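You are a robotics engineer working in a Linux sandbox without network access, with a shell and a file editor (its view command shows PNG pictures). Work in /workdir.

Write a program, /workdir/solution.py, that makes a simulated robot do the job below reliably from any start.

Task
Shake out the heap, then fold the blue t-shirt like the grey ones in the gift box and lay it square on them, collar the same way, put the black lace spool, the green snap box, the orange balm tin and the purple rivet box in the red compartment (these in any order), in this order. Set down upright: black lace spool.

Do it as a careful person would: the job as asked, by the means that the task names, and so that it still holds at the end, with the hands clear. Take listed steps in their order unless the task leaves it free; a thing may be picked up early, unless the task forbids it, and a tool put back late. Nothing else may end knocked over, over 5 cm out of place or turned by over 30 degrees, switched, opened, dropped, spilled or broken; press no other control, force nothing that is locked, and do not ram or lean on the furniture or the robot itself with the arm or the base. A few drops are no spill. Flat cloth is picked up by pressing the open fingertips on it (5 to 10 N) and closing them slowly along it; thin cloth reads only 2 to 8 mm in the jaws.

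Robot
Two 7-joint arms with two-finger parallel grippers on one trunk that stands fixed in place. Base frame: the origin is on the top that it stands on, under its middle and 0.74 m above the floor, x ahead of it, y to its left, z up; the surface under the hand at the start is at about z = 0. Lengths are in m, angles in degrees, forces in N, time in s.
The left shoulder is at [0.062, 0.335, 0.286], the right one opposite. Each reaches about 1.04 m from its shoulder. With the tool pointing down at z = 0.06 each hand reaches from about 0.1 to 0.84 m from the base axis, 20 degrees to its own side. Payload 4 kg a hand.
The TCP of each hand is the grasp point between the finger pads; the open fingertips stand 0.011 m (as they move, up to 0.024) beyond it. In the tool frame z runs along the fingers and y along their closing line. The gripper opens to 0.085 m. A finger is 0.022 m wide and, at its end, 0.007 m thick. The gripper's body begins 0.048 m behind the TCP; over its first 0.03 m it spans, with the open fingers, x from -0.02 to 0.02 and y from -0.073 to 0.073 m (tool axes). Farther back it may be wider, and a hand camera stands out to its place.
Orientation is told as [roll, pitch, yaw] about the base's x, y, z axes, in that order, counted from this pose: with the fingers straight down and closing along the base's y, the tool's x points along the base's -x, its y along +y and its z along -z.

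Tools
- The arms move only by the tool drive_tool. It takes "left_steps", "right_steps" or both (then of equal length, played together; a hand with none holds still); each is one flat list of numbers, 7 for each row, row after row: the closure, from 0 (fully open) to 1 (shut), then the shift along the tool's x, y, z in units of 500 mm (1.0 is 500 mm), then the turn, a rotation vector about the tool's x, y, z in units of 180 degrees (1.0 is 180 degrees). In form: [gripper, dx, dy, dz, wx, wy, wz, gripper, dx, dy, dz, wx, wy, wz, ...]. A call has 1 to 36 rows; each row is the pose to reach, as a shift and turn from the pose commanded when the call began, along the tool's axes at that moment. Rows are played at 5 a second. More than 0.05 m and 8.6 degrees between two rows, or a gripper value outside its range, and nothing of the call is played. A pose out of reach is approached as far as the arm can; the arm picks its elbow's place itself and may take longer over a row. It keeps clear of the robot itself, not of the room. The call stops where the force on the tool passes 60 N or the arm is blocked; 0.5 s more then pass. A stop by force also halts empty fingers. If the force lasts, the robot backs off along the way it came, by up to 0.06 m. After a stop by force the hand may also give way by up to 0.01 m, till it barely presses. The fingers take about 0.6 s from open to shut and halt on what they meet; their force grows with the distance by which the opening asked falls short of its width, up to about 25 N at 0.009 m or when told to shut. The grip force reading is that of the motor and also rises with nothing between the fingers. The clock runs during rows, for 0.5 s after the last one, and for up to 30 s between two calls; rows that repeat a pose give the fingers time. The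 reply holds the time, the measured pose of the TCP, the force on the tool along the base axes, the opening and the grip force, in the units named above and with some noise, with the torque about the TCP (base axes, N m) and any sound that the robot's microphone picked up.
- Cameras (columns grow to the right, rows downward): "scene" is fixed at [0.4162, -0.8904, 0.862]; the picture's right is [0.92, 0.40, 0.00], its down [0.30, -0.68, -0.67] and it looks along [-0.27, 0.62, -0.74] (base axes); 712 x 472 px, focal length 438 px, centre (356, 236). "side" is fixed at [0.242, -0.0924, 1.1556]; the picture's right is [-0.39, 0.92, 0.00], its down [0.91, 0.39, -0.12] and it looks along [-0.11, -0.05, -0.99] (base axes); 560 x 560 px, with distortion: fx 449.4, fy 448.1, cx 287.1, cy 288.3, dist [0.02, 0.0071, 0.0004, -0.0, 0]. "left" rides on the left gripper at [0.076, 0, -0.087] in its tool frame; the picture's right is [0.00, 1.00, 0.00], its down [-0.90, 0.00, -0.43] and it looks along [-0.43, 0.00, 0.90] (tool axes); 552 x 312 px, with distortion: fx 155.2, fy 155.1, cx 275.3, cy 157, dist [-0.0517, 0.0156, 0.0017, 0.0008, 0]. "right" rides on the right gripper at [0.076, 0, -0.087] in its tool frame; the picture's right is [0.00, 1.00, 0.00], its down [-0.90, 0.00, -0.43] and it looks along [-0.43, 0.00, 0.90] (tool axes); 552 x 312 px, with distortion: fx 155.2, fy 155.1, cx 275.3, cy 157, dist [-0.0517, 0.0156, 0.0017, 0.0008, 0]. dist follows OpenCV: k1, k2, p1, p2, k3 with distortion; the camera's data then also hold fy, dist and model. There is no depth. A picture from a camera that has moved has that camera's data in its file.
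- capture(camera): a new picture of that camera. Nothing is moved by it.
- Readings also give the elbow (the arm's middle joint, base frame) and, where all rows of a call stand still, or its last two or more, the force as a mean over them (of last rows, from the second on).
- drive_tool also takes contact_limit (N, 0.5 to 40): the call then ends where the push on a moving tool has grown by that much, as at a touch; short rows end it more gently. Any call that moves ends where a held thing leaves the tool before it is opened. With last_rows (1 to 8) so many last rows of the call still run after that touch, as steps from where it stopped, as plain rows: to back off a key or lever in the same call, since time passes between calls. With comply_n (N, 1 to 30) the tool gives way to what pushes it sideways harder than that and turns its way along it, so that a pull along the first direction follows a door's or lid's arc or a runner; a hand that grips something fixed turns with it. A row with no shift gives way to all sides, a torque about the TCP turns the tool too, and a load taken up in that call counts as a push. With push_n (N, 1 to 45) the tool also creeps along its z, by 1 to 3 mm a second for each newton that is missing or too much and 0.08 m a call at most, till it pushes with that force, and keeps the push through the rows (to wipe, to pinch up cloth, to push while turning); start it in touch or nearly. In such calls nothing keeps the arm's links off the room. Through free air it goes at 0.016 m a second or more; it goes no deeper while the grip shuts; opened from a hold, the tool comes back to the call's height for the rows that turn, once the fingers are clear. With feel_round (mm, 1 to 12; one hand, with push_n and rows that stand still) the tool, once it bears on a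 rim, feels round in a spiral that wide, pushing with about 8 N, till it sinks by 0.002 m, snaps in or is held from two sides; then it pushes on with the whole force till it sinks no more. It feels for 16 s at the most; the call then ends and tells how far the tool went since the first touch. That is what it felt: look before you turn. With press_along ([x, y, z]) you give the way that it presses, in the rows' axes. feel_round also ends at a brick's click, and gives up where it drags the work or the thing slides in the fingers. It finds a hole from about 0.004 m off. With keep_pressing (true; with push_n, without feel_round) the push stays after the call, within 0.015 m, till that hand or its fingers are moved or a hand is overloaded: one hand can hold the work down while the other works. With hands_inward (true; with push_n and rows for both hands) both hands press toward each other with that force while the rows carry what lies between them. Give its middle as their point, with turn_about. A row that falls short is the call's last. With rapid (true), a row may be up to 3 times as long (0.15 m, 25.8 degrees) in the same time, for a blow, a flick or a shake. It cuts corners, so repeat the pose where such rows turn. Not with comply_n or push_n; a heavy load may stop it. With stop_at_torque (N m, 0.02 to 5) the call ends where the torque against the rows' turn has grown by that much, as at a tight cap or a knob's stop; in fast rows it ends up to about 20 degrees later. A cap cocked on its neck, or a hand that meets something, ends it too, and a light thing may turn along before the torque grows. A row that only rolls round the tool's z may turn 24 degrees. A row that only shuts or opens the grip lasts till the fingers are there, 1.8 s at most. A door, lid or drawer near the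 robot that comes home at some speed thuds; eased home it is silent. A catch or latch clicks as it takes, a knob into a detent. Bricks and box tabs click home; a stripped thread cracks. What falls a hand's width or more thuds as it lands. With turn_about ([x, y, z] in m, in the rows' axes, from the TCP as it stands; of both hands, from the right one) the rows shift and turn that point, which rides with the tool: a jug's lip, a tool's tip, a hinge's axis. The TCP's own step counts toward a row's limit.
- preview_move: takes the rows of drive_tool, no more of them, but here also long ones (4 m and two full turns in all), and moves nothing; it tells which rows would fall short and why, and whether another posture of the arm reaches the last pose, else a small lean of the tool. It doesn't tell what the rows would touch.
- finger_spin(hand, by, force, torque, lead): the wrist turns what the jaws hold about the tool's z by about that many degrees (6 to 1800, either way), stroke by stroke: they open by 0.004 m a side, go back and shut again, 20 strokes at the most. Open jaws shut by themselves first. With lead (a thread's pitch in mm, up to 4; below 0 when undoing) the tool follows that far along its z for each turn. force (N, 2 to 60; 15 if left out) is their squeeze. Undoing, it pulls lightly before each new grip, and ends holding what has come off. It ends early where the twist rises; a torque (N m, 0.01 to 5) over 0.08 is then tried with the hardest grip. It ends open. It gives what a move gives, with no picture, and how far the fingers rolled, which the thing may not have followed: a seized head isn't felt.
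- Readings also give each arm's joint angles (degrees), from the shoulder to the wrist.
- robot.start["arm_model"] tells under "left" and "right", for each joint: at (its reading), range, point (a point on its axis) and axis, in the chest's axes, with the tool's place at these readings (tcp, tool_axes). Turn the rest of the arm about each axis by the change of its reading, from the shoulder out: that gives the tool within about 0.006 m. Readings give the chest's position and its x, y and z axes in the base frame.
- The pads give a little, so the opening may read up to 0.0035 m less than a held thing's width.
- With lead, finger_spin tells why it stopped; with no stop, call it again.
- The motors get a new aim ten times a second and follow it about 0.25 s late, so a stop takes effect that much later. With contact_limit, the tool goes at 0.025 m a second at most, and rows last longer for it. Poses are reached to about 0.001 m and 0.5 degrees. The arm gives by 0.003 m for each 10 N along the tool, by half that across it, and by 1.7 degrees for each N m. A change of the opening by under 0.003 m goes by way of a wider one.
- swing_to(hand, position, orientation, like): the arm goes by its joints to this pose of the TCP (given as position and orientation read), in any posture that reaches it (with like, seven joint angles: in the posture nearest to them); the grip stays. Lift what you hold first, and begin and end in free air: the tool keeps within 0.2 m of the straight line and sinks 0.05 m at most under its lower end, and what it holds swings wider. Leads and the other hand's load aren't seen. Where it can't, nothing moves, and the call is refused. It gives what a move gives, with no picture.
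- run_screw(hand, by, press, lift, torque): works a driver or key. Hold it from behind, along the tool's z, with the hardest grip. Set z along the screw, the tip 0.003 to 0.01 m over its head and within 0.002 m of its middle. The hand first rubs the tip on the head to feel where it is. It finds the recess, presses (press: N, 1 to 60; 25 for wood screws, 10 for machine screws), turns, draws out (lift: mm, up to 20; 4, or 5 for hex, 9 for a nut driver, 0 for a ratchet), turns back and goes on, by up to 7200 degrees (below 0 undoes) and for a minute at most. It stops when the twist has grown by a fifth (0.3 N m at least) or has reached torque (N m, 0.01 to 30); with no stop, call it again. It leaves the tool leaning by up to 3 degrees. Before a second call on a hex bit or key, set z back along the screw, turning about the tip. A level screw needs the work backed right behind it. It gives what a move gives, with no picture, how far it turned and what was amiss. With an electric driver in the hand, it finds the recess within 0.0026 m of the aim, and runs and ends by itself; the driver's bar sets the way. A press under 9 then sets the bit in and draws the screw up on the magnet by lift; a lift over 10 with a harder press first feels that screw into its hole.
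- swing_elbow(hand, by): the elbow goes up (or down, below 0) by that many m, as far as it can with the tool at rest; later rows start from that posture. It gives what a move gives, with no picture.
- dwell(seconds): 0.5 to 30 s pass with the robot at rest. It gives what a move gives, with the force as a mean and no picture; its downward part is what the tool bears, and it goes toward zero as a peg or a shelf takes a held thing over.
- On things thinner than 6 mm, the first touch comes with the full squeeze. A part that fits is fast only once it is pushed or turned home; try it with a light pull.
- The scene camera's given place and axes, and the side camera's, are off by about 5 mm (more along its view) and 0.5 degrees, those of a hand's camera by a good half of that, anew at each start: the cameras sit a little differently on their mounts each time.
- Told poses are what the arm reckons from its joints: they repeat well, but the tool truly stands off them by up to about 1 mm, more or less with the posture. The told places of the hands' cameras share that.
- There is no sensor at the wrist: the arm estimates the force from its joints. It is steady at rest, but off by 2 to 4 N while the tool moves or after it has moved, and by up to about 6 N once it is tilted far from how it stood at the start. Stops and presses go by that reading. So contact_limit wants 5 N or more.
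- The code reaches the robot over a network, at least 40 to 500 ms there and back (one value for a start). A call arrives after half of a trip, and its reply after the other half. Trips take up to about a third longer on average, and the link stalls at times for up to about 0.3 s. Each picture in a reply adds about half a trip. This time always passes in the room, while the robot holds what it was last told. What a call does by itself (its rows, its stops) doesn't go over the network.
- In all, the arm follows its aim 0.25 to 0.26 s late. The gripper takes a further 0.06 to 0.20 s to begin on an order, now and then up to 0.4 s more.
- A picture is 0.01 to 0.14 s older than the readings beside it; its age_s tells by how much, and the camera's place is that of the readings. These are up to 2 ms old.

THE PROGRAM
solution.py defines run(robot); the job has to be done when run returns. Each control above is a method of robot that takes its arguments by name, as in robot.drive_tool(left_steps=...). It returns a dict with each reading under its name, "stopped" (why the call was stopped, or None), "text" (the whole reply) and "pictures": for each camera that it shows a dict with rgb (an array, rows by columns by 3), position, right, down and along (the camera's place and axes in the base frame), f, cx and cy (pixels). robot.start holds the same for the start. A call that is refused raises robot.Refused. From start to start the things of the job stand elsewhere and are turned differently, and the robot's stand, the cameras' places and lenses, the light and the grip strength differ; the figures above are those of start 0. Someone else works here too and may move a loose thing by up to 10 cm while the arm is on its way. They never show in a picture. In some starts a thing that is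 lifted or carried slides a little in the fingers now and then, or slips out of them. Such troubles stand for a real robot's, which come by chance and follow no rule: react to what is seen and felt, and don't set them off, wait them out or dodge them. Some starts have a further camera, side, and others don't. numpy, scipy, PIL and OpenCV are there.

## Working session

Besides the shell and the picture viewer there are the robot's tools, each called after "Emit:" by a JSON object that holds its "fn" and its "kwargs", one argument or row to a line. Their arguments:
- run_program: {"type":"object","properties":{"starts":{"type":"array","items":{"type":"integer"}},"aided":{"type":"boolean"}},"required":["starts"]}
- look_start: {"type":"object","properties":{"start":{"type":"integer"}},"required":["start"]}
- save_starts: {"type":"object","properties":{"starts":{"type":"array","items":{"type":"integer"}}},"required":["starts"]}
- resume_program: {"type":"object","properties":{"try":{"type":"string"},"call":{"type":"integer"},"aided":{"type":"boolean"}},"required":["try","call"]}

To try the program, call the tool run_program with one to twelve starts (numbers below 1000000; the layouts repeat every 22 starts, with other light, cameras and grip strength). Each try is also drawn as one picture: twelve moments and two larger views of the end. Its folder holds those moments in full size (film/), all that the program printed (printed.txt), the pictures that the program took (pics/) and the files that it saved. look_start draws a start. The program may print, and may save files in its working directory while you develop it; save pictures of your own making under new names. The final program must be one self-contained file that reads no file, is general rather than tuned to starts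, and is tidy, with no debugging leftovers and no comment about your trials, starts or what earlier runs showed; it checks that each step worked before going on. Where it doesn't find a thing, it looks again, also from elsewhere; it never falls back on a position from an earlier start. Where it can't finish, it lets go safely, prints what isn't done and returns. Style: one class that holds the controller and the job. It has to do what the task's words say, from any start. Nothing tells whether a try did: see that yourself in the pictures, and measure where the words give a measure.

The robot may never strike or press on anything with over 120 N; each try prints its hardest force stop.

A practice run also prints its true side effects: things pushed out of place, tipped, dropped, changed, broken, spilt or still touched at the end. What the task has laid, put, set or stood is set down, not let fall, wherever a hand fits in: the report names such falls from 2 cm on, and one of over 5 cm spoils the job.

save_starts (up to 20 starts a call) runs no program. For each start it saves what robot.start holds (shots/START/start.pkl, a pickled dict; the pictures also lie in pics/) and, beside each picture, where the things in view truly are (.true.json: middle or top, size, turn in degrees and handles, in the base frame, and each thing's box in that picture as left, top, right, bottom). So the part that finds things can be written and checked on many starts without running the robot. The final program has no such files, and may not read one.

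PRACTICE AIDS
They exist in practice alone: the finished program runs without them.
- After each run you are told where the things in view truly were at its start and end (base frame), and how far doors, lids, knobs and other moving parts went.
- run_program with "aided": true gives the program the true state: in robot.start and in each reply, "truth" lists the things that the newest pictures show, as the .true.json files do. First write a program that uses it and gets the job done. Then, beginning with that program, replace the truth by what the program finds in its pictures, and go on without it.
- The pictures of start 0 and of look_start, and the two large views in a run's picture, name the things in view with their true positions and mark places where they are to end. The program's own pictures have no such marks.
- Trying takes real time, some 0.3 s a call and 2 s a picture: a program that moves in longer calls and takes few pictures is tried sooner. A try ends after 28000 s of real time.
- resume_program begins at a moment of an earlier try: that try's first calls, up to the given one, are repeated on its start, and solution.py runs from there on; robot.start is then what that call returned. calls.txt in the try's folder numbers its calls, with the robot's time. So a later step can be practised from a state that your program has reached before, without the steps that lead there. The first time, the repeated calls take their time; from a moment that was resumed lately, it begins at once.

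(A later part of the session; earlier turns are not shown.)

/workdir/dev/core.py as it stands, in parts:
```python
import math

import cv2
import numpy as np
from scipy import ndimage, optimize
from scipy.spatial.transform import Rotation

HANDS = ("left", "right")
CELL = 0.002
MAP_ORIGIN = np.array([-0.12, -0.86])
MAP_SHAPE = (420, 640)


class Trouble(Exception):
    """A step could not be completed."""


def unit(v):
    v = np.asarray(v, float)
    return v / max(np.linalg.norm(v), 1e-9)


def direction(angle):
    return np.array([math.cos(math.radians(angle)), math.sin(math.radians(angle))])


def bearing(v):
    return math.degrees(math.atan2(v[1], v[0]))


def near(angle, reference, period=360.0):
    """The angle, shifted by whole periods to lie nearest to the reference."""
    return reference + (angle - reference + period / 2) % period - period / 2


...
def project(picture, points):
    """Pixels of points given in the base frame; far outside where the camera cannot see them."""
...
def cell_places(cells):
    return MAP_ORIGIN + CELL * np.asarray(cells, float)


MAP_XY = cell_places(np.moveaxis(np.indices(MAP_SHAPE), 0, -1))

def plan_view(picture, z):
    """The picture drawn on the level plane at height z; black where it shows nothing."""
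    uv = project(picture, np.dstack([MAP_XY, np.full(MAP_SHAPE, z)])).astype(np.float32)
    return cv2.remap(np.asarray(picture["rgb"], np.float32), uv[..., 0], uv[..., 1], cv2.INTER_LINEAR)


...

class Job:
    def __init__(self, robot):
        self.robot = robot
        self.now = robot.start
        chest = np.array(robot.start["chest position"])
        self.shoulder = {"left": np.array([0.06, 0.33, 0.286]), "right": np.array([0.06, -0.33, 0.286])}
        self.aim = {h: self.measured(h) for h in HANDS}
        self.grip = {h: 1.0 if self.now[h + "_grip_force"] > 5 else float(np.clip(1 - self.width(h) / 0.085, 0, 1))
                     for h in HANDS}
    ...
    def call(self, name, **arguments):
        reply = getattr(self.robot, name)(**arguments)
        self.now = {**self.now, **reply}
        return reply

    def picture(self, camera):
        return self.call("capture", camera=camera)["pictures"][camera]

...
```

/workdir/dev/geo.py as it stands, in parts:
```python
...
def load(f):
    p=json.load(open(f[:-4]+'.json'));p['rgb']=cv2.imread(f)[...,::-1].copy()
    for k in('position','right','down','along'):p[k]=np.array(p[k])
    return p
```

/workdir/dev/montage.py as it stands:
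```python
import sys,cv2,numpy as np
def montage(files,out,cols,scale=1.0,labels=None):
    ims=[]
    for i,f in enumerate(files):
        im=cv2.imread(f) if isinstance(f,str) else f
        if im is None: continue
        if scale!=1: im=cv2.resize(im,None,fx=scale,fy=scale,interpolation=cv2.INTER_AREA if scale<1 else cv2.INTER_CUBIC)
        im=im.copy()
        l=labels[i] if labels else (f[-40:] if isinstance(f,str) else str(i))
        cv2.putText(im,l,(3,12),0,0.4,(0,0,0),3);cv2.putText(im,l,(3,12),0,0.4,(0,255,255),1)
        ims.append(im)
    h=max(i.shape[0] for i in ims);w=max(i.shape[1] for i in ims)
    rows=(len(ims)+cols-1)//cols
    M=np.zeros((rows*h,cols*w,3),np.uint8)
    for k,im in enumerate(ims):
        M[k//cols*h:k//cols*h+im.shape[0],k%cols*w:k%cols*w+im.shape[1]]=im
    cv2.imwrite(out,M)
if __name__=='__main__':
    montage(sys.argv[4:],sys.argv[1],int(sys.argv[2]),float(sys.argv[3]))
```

```bash
cd /workdir/dev; python3 - <<'E'
s=open('core.py').read()
a=s.index('def plan_view');b=s.index('class Job:')
new='''def inside(xy, bounds):
    return (xy[..., 0] > bounds[0]) & (xy[..., 0] < bounds[1]) & (xy[..., 1] > bounds[2]) & (xy[..., 1] < bounds[3])


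def tones(rgb):
    """Blueness, greenness and lightness as log ratios."""
    r, g, b = np.moveaxis(np.log(np.maximum(rgb, 0) + 4), -1, 0)
    return b - r, g - (r + b) / 2, (r + g + b) / 3 - math.log(150)


def sample(picture, points):
    """Colours at a grid of points in the base frame; black where the picture does not show them."""
    uv = project(picture, points).astype(np.float32)
    return cv2.remap(np.asarray(picture["rgb"], np.float32), uv[..., 0], uv[..., 1], cv2.INTER_LINEAR)


def plan_view(picture, z):
    """The picture drawn on the level plane at height z."""
    return sample(picture, np.dstack([MAP_XY, np.full(MAP_SHAPE, z)]))


def balanced(picture):
    """The picture freed of colour cast and exposure, with the wood of the table as the reference."""
    view = plan_view(picture, 0.0)
    colours = view[inside(MAP_XY, TABLE) & (view.min(-1) > 25)]
    if len(colours) < 500:
        return picture
    blue = tones(colours)[0]
    wood = colours[(blue < np.percentile(blue, 25) + 0.3) & (np.abs(tones(colours)[1] - 0.07) < 0.15)]
    return {**picture, "rgb": np.asarray(picture["rgb"], np.float32) * (WOOD / np.median(wood, axis=0))}


def largest_part(mask):
    labels, count = ndimage.label(mask)
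    return labels == 1 + np.argmax(np.bincount(labels.ravel())[1:]) if count else mask


def shirt_mask(view):
    """Where the blue shirt, with its print, is in a plan view."""
    blue, green, light = tones(cv2.GaussianBlur(view, (0, 0), 0.7))
    free = inside(MAP_XY, (0.0, 0.715, *TABLE[2:])) & ~inside(MAP_XY, MAST_FOOT)
    cloth = ndimage.binary_opening(free & (blue > 0.17) & (green > -0.2) & (light > -1.3))
    printed = ndimage.binary_opening(free & (blue > -0.15) & (green > -0.01) & (view.min(-1) > 0))
    joined = ndimage.binary_closing(cloth | printed, iterations=2)
    mask = ndimage.binary_propagation(largest_part(cloth), mask=joined)
    return ndimage.binary_fill_holes(mask | ndimage.binary_dilation(mask, iterations=2) & (blue > -0.12))


def cut(polygon, normal, offset):
    """The part of a polygon that lies behind a line."""
    kept = []
    for a, b in zip(polygon, np.roll(polygon, -1, axis=0)):
        da, db = a @ normal - offset, b @ normal - offset
        if da <= 0:
            kept.append(a)
        if da * db < 0:
            kept.append(a + (b - a) * da / (da - db))
    return np.reshape(kept, (-1, 2))


def area(polygon):
    return cv2.contourArea(polygon.astype(np.float32)) if len(polygon) > 2 else 0.0


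def turned(points, angle):
    c, s = direction(angle)
    return np.asarray(points, float) @ np.array([[c, s], [-s, c]])


def on_table(points, lie):
    """Where points of the pattern are when the shirt lies as (x, y, turn, crease's normal, crease's offset)."""
    normal = direction(lie[3])
    beyond = np.maximum(np.asarray(points) @ normal - lie[4], 0)
    return turned(points - 2 * beyond[..., None] * normal, lie[2]) + lie[:2]


def layers(lie):
    normal = direction(lie[3])
    parts = cut(PATTERN, normal, lie[4]), cut(PATTERN, -normal, -lie[4])
    return [on_table(part, lie) for part in parts if len(part) > 2]


def filled(polygons):
    mask = np.zeros(MAP_SHAPE, np.uint8)
    for polygon in polygons:
        cv2.fillPoly(mask, [np.round((polygon - MAP_ORIGIN)[:, ::-1] / CELL * 16).astype(np.int32)], 1, shift=4)
    return mask


def rings(mask):
    """The middle of a shape, and the shape sampled on rings round that middle."""
    m = cv2.moments(mask, True)
    middle = (m["m10"] / m["m00"], m["m01"] / m["m00"])
    polar = cv2.warpPolar(mask, (40, 90), middle, 0.4 / CELL, cv2.WARP_FILL_OUTLIERS)
    return cell_places(middle[::-1]), polar * np.sqrt(np.arange(40) + 0.5)


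def fit_lie(mask):
    """Ways in which the pattern, with one crease at most, explains the outline: (misfit, lie), best first."""
    mask = mask.astype(np.uint8)
    middle, seen = rings(mask)
    spectrum, guesses = np.fft.rfft(seen, axis=0), []
    origin = cell_places(np.array(MAP_SHAPE) / 2)
    for normal in np.arange(0, 360, 7.5):
        for offset in np.arange(0, (PATTERN @ direction(normal)).max(), 0.02):
            centre, shape = rings(filled(layers(np.array([*origin, 0, normal, offset]))))
            shared = np.fft.irfft((spectrum * np.fft.rfft(shape, axis=0).conj()).sum(1))
            turn = -4.0 * np.argmax(shared)
            guesses.append(((shape ** 2).sum() - 2 * shared.max(),
                            [*(middle + turned(origin - centre, turn)), turn, normal, offset]))
    starts = []
    for _, lie in sorted(guesses):
        if all(max(abs(near(lie[k] - other[k], 0)) for k in (2, 3)) > 20 for other in starts):
            starts.append(lie)

    def misfit(lie):
        return cv2.countNonZero(filled(layers(lie)) ^ mask) / cv2.countNonZero(mask)

    fits = []
    for lie in starts[:8]:
        for size in (1.0, 0.5):
            simplex = lie + size * np.vstack([np.zeros(5), np.diag([0.015, 0.015, 5, 8, 0.02])])
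            lie = optimize.minimize(misfit, lie, method="Nelder-Mead",
                                    options={"initial_simplex": simplex, "maxfev": 120}).x
        fits.append((misfit(lie), lie))
    return sorted(fits, key=lambda fit: fit[0])


'''
s=s[:a]+new+s[b:]
s=s.replace('''MAP_SHAPE = (420, 640)
''','''MAP_SHAPE = (420, 640)
TABLE = (-0.09, 0.69, -0.83, 0.41)
MAST_FOOT = (-0.2, 0.075, -0.055, 0.055)
WOOD = np.array([198.0, 160.0, 112.0], np.float32)

# The flat shirt: first coordinate toward the collar, second across.
HALF_PATTERN = np.array([[0.22, 0.053], [0.171, 0.157], [0.097, 0.263], [0.01, 0.21], [0.03, 0.17], [-0.255, 0.17]])
PATTERN = np.vstack([[0.203, 0.0], HALF_PATTERN, HALF_PATTERN[::-1] * [1, -1]])
''')
s=s.replace('''return self.call("capture", camera=camera)["pictures"][camera]''','''return balanced(self.call("capture", camera=camera)["pictures"][camera])''')
open('core.py','w').write(s)
E
cat > viz.py <<'E'
import core as C, numpy as np, cv2, re, glob
from geo import load
from montage import montage
def draw(view,mask=None,points=(),lines=(),crop=(0.1,0.72,-0.5,0.3),truth=()):
    im = cv2.resize(np.clip(view[..., ::-1], 0, 255).astype(np.uint8), None, fx=2, fy=2, interpolation=cv2.INTER_CUBIC)
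    px = lambda p: ((np.asarray(p)[..., :2] - C.MAP_ORIGIN) / C.CELL * 2 + 0.5)[..., ::-1].round().astype(np.int32)
    if mask is not None:
        cs, _ = cv2.findContours(cv2.resize(mask.astype(np.uint8), None, fx=2, fy=2, interpolation=cv2.INTER_NEAREST), cv2.RETR_LIST, cv2.CHAIN_APPROX_NONE)
        cv2.drawContours(im, cs, -1, (255, 255, 255), 1)
    for i,l in enumerate(lines): cv2.polylines(im, [px(l)], True, [(0, 255, 0),(0,200,255),(255,0,255)][i%3], 2)
    for i, p in enumerate(points): cv2.circle(im, tuple(int(v) for v in px(p)), 7, [(0, 0, 255), (0, 255, 255), (255, 0, 255), (0, 255, 0)][i % 4], -1)
    for n,p in zip('HHSSN',truth): cv2.putText(im,n,tuple(int(v) for v in px(p)+[-8,8]),0,0.8,(0,0,0),2)
    im=im[::-1,::-1];x0,x1,y0,y1=crop
    return im[int((0.72-x1)*1000):int((0.72-x0)*1000),int((0.42-y1)*1000):int((0.42-y0)*1000)].copy()
def caps(d):
    """(call number, camera, file, truth) of each capture"""
    files=[f for f in sorted(glob.glob(d+'/pics/*.png')) if not f.split('/')[-1].startswith('000')]
    out=[]
    L=[l for l in open(d+'/log.txt') if re.match(r'#\d+ cap',l)]
    for l,f in zip(L,files[-len(L):]):
        v=[float(x) for x in re.findall(r'-?\d+\.\d+',l)]
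        out.append((int(l.split()[0][1:]),l.split()[2],f,np.reshape(v[:15],(-1,3))))
    return out
def runs(r): return sorted(glob.glob(f'../runs/{r}_*'),key=lambda d:int(re.search(r'start(\d+)',d).group(1)))
E
cat > t1.py <<'E'
from viz import *
import time
L=[];N=[]
for d in runs('005'):
    n,c,f,T=caps(d)[-1]
    v=C.plan_view(C.balanced(load(f)),0.005);m=C.shirt_mask(v);t=time.time();F=C.fit_lie(m)
    print(d[-7:],round(time.time()-t,1),[(round(e,3),int(l[2])%360) for e,l in F[:5]])
    L.append(draw(v,m,lines=C.layers(F[0][1]),truth=T,crop=(0.27,0.72,-0.45,0.25)));N.append(d[-7:]+' %.3f'%F[0][0])
montage(L,'m1.png',4,0.6,N)
E
python3 t1.py
```

```text
_start0 0.8 [(0.449, 264), (0.453, 266), (0.545, 261), (0.639, 51), (0.64, 179)]
_start1 0.6 [(0.083, 132), (0.087, 51), (0.121, 310), (0.122, 224), (0.123, 140)]
_start2 0.6 [(0.106, 152), (0.107, 33), (0.115, 242), (0.116, 301), (0.119, 30)]
_start5 0.6 [(0.054, 135), (0.055, 135), (0.056, 134), (0.056, 47), (0.141, 347)]
_start7 0.6 [(0.091, 254), (0.092, 254), (0.093, 288), (0.156, 40), (0.156, 146)]
start11 0.6 [(0.535, 322), (0.543, 179), (0.555, 34), (0.574, 99), (0.613, 270)]
start12 0.6 [(0.182, 53), (0.183, 138), (0.183, 52), (0.184, 134), (0.22, 233)]
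start14 0.6 [(0.469, 276), (0.524, 176), (0.526, 64), (0.563, 261), (0.568, 2)]
start17 0.6 [(0.06, 135), (0.061, 135), (0.063, 45), (0.133, 349), (0.152, 339)]
start18 0.6 [(0.136, 259), (0.145, 278), (0.166, 41), (0.168, 143), (0.172, 50)]
```

View /workdir/dev/m1.png

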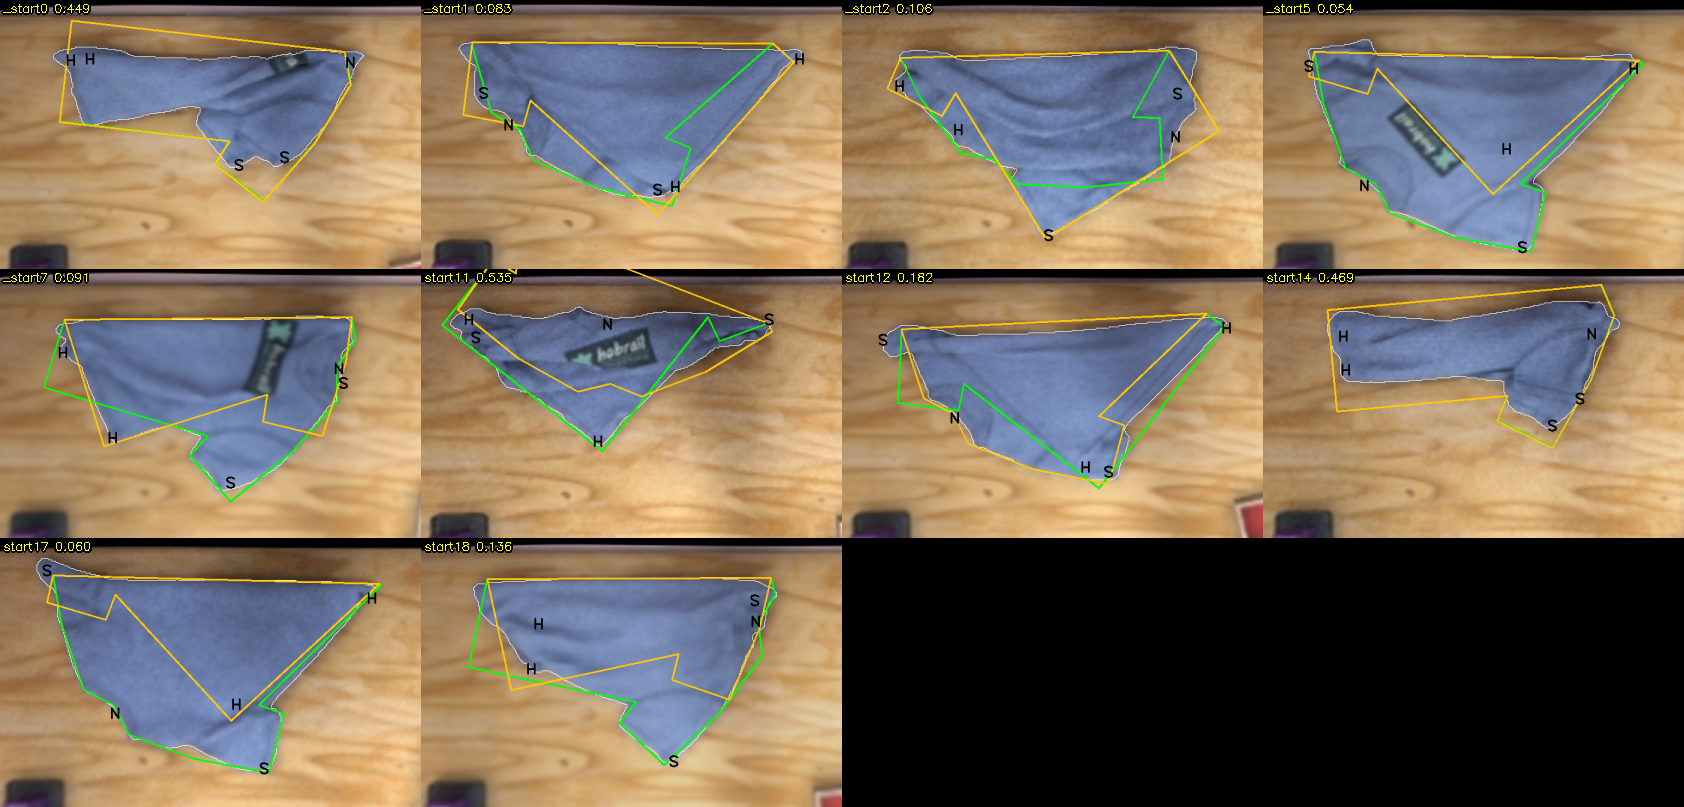

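```bash
cd /workdir/dev; python3 - <<'E'
s=open('core.py').read()
s=s.replace('''def largest_part(mask):''','''def mosaic(pictures, z):
    """One plan view from pictures of the hand cameras, without the fingers; the nearest camera counts most."""
    points = np.dstack([MAP_XY, np.full(MAP_SHAPE, z)])
    total, weights = np.zeros((*MAP_SHAPE, 3)), np.full(MAP_SHAPE, 1e-12)
    for picture in pictures:
        u, v = np.moveaxis(project(picture, points), -1, 0)
        rows, columns = picture["rgb"].shape[:2]
        fingers = picture["cy"] + 0.07 * picture["f"] + 0.7 * np.maximum(np.abs(u - picture["cx"]) - 0.55 * picture["f"], 0)
        room = np.minimum.reduce([u, columns - 1 - u, v, rows - 1 - v, fingers - v])
        weight = np.clip(room - 1, 0, 10) / np.linalg.norm(points - picture["position"], axis=-1) ** 8
        total += weight[..., None] * sample(picture, points)
        weights += weight
    return (total / weights[..., None]).astype(np.float32)


def outline(mask):
    contours = cv2.findContours(mask.astype(np.uint8), cv2.RETR_EXTERNAL, cv2.CHAIN_APPROX_NONE)[0]
    return cell_places(max(contours, key=len)[:, 0, ::-1])


def along_edges(polygon, spacing):
    """Points round a polygon, its corners among them."""
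    return np.vstack([np.linspace(a, b, max(1, round(np.linalg.norm(b - a) / spacing)), endpoint=False)
                      for a, b in zip(polygon, np.roll(polygon, -1, axis=0))])


def print_area(view, mask):
    """How much of the dark print on the shirt's front shows."""
    _, green, light = tones(cv2.GaussianBlur(view, (0, 0), 1.5))
    inner = ndimage.binary_erosion(mask, iterations=3)
    return (inner & (green > np.median(green[mask]) + 0.06)).sum() * CELL ** 2


def largest_part(mask):''')
s=s.replace("from scipy import ndimage, optimize\n","from scipy import ndimage, optimize\nfrom scipy.spatial import cKDTree\n")
s=s.replace('''def fit_lie(mask):
    """Ways in which the pattern, with one crease at most, explains the outline: (misfit, lie), best first."""''','''def fit_lie(mask, expected=None):
    """How the pattern, with one crease at most, best explains the outline: (misfit, lie)."""''')
a=s.index("    def misfit(lie):");b=s.index("class Job:")
s=s[:a]+'''    rim = np.round((outline(mask) - MAP_ORIGIN) / CELL).astype(int)[::3]
    rim_places = cell_places(rim)

    def misfit(lie):
        parts = layers(lie)
        model = filled(parts)
        extra, missing = cv2.countNonZero(mask & ~model), cv2.countNonZero(model & ~mask)
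        a = np.vstack(parts)
        edge = np.vstack([np.roll(part, -1, axis=0) for part in parts]) - a
        rel = rim_places[:, None] - a
        foot = np.clip((rel * edge).sum(-1) / ((edge ** 2).sum(-1) + 1e-12), 0, 1)
        gap = np.linalg.norm(rel - foot[..., None] * edge, axis=-1).min(1)
        return (extra + 0.4 * missing) / cv2.countNonZero(mask) + 0.2 * np.mean(gap ** 2 / (gap ** 2 + 0.008 ** 2))

    def refined(lie):
        for size in (1.0, 0.5, 0.3):
            simplex = lie + size * np.vstack([np.zeros(5), np.diag([0.015, 0.015, 5, 8, 0.02])])
            lie = optimize.minimize(misfit, lie, method="Nelder-Mead",
                                    options={"initial_simplex": simplex, "maxfev": 100}).x
        return misfit(lie), lie

    best = min(map(refined, starts[:8]), key=lambda fit: fit[0])
    if expected is not None:
        familiar = refined(expected)
        if familiar[0] < best[0] + 0.04:
            return familiar
    return best


def free_edges(mask, lie):
    """Spots just inside the shirt's edge where it lies in one layer: in the pattern, and on the table."""
    rim = outline(mask)
    edge = along_edges(PATTERN, 0.01)
    gap, nearest = cKDTree(rim).query(on_table(edge, lie))
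    shift = rim[nearest] - on_table(edge, lie)
    cloth = np.array([p for p in np.mgrid[-0.3:0.3:0.005, -0.3:0.3:0.005].reshape(2, -1).T
                      if cv2.pointPolygonTest(PATTERN.astype(np.float32), p, False) > 0])
    cloth_places = on_table(cloth, lie)
    spots = []
    for point in edge:
        around = np.linalg.norm(edge - point, axis=1) < 0.035
        distance = np.linalg.norm(cloth - point, axis=1)
        spot = point + 0.018 * unit(cloth[distance < 0.03].mean(0) - point)
        covered = np.linalg.norm(cloth_places[distance > 0.055] - on_table(spot, lie), axis=1).min() < 0.022
        if gap[around].max() < 0.016 and not covered:
            spots.append((spot, on_table(spot, lie) + shift[around].mean(0)))
    return spots


def crease_between(a, b):
    """The crease, as (normal, offset), that forms when the shirt hangs from two points of the pattern."""
    normal = bearing(b - a) + 90
    if area(cut(PATTERN, direction(normal), a @ direction(normal))) < area(PATTERN) / 2:
        normal += 180
    return normal, a @ direction(normal)


def best_pair(spots):
    """The two spots from which the shirt would hang most open, with its hem corners free; None if none will do."""
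    best, least = None, 0.3
    for (a, place_a), (b, place_b) in itertools.combinations(spots, 2):
        span = np.linalg.norm(b - a)
        if span < 0.17:
            continue
        normal, offset = crease_between(a, b)
        along = unit(b - a)
        flap = area(cut(PATTERN, -direction(normal), -offset))
        wings = [area(cut(PATTERN, along, a @ along)), area(cut(PATTERN, -along, -b @ along))]
        loss = (flap + 0.5 * max(wings) + 0.2 * min(wings)) / area(PATTERN)
        if loss < least:
            best, least = ((a, place_a), (b, place_b)), loss
    return best


'''+s[b:]
s=s.replace("import math\n","import itertools\nimport math\n")
open('core.py','w').write(s)
E
cat > t1.py <<'E'
from viz import *
import time
L=[];N=[]
for d in runs('005'):
    cs=caps(d);T=cs[-1][3]
    t=time.time();v=C.mosaic([C.balanced(load(c[2])) for c in cs[-2:]],0.005);m=C.shirt_mask(v);e,lie=C.fit_lie(m)
    sp=C.free_edges(m,lie);bp=C.best_pair(sp)
    print(d[-7:],round(time.time()-t,1),round(e,3),C.print_area(v,m),m.sum()*4e-6/C.area(C.PATTERN), bp and [b[0].round(2) for b in bp])
    L.append(draw(v,m,lines=C.layers(lie)+[np.array([s[1]]*2) for s in sp],points=[b[1] for b in bp or ()],truth=T,crop=(0.27,0.72,-0.45,0.25)));N.append(d[-7:]+' %.3f'%e)
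montage(L,'m1.png',4,0.55,N)
E
python3 t1.py
```

```text
_start0 2.3 0.316 0.000692 0.3633512714237898 None
_start1 1.8 0.068 0.0 0.5607535627067776 [array([-0.24, -0.16]), array([ 0.15, -0.16])]
_start2 1.9 0.111 0.0 0.5557687745570115 [array([0.16, 0.14]), array([ 0.13, -0.18])]
_start5 2.1 0.093 0.0055439999999999994 0.6871986818297156 [array([0.09, 0.25]), array([-0.24,  0.16])]
_start7 1.8 0.062 0.004856 0.5534519011916273 [array([-0.24, -0.06]), array([ 0.07, -0.23])]
start11 2.0 0.32 0.004352 0.35162648802926977 [array([-0.24, -0.16]), array([ 0.09, -0.25])]
start12 1.8 0.166 0.0 0.5156096362236853 None
start14 1.8 0.33 0.0 0.3461736446541736 None
start17 2.1 0.078 0.0 0.6547858574756033 [array([0.09, 0.25]), array([-0.24,  0.16])]
start18 1.8 0.105 0.0 0.526351503645012 [array([0.19, 0.07]), array([ 0.09, -0.25])]
```

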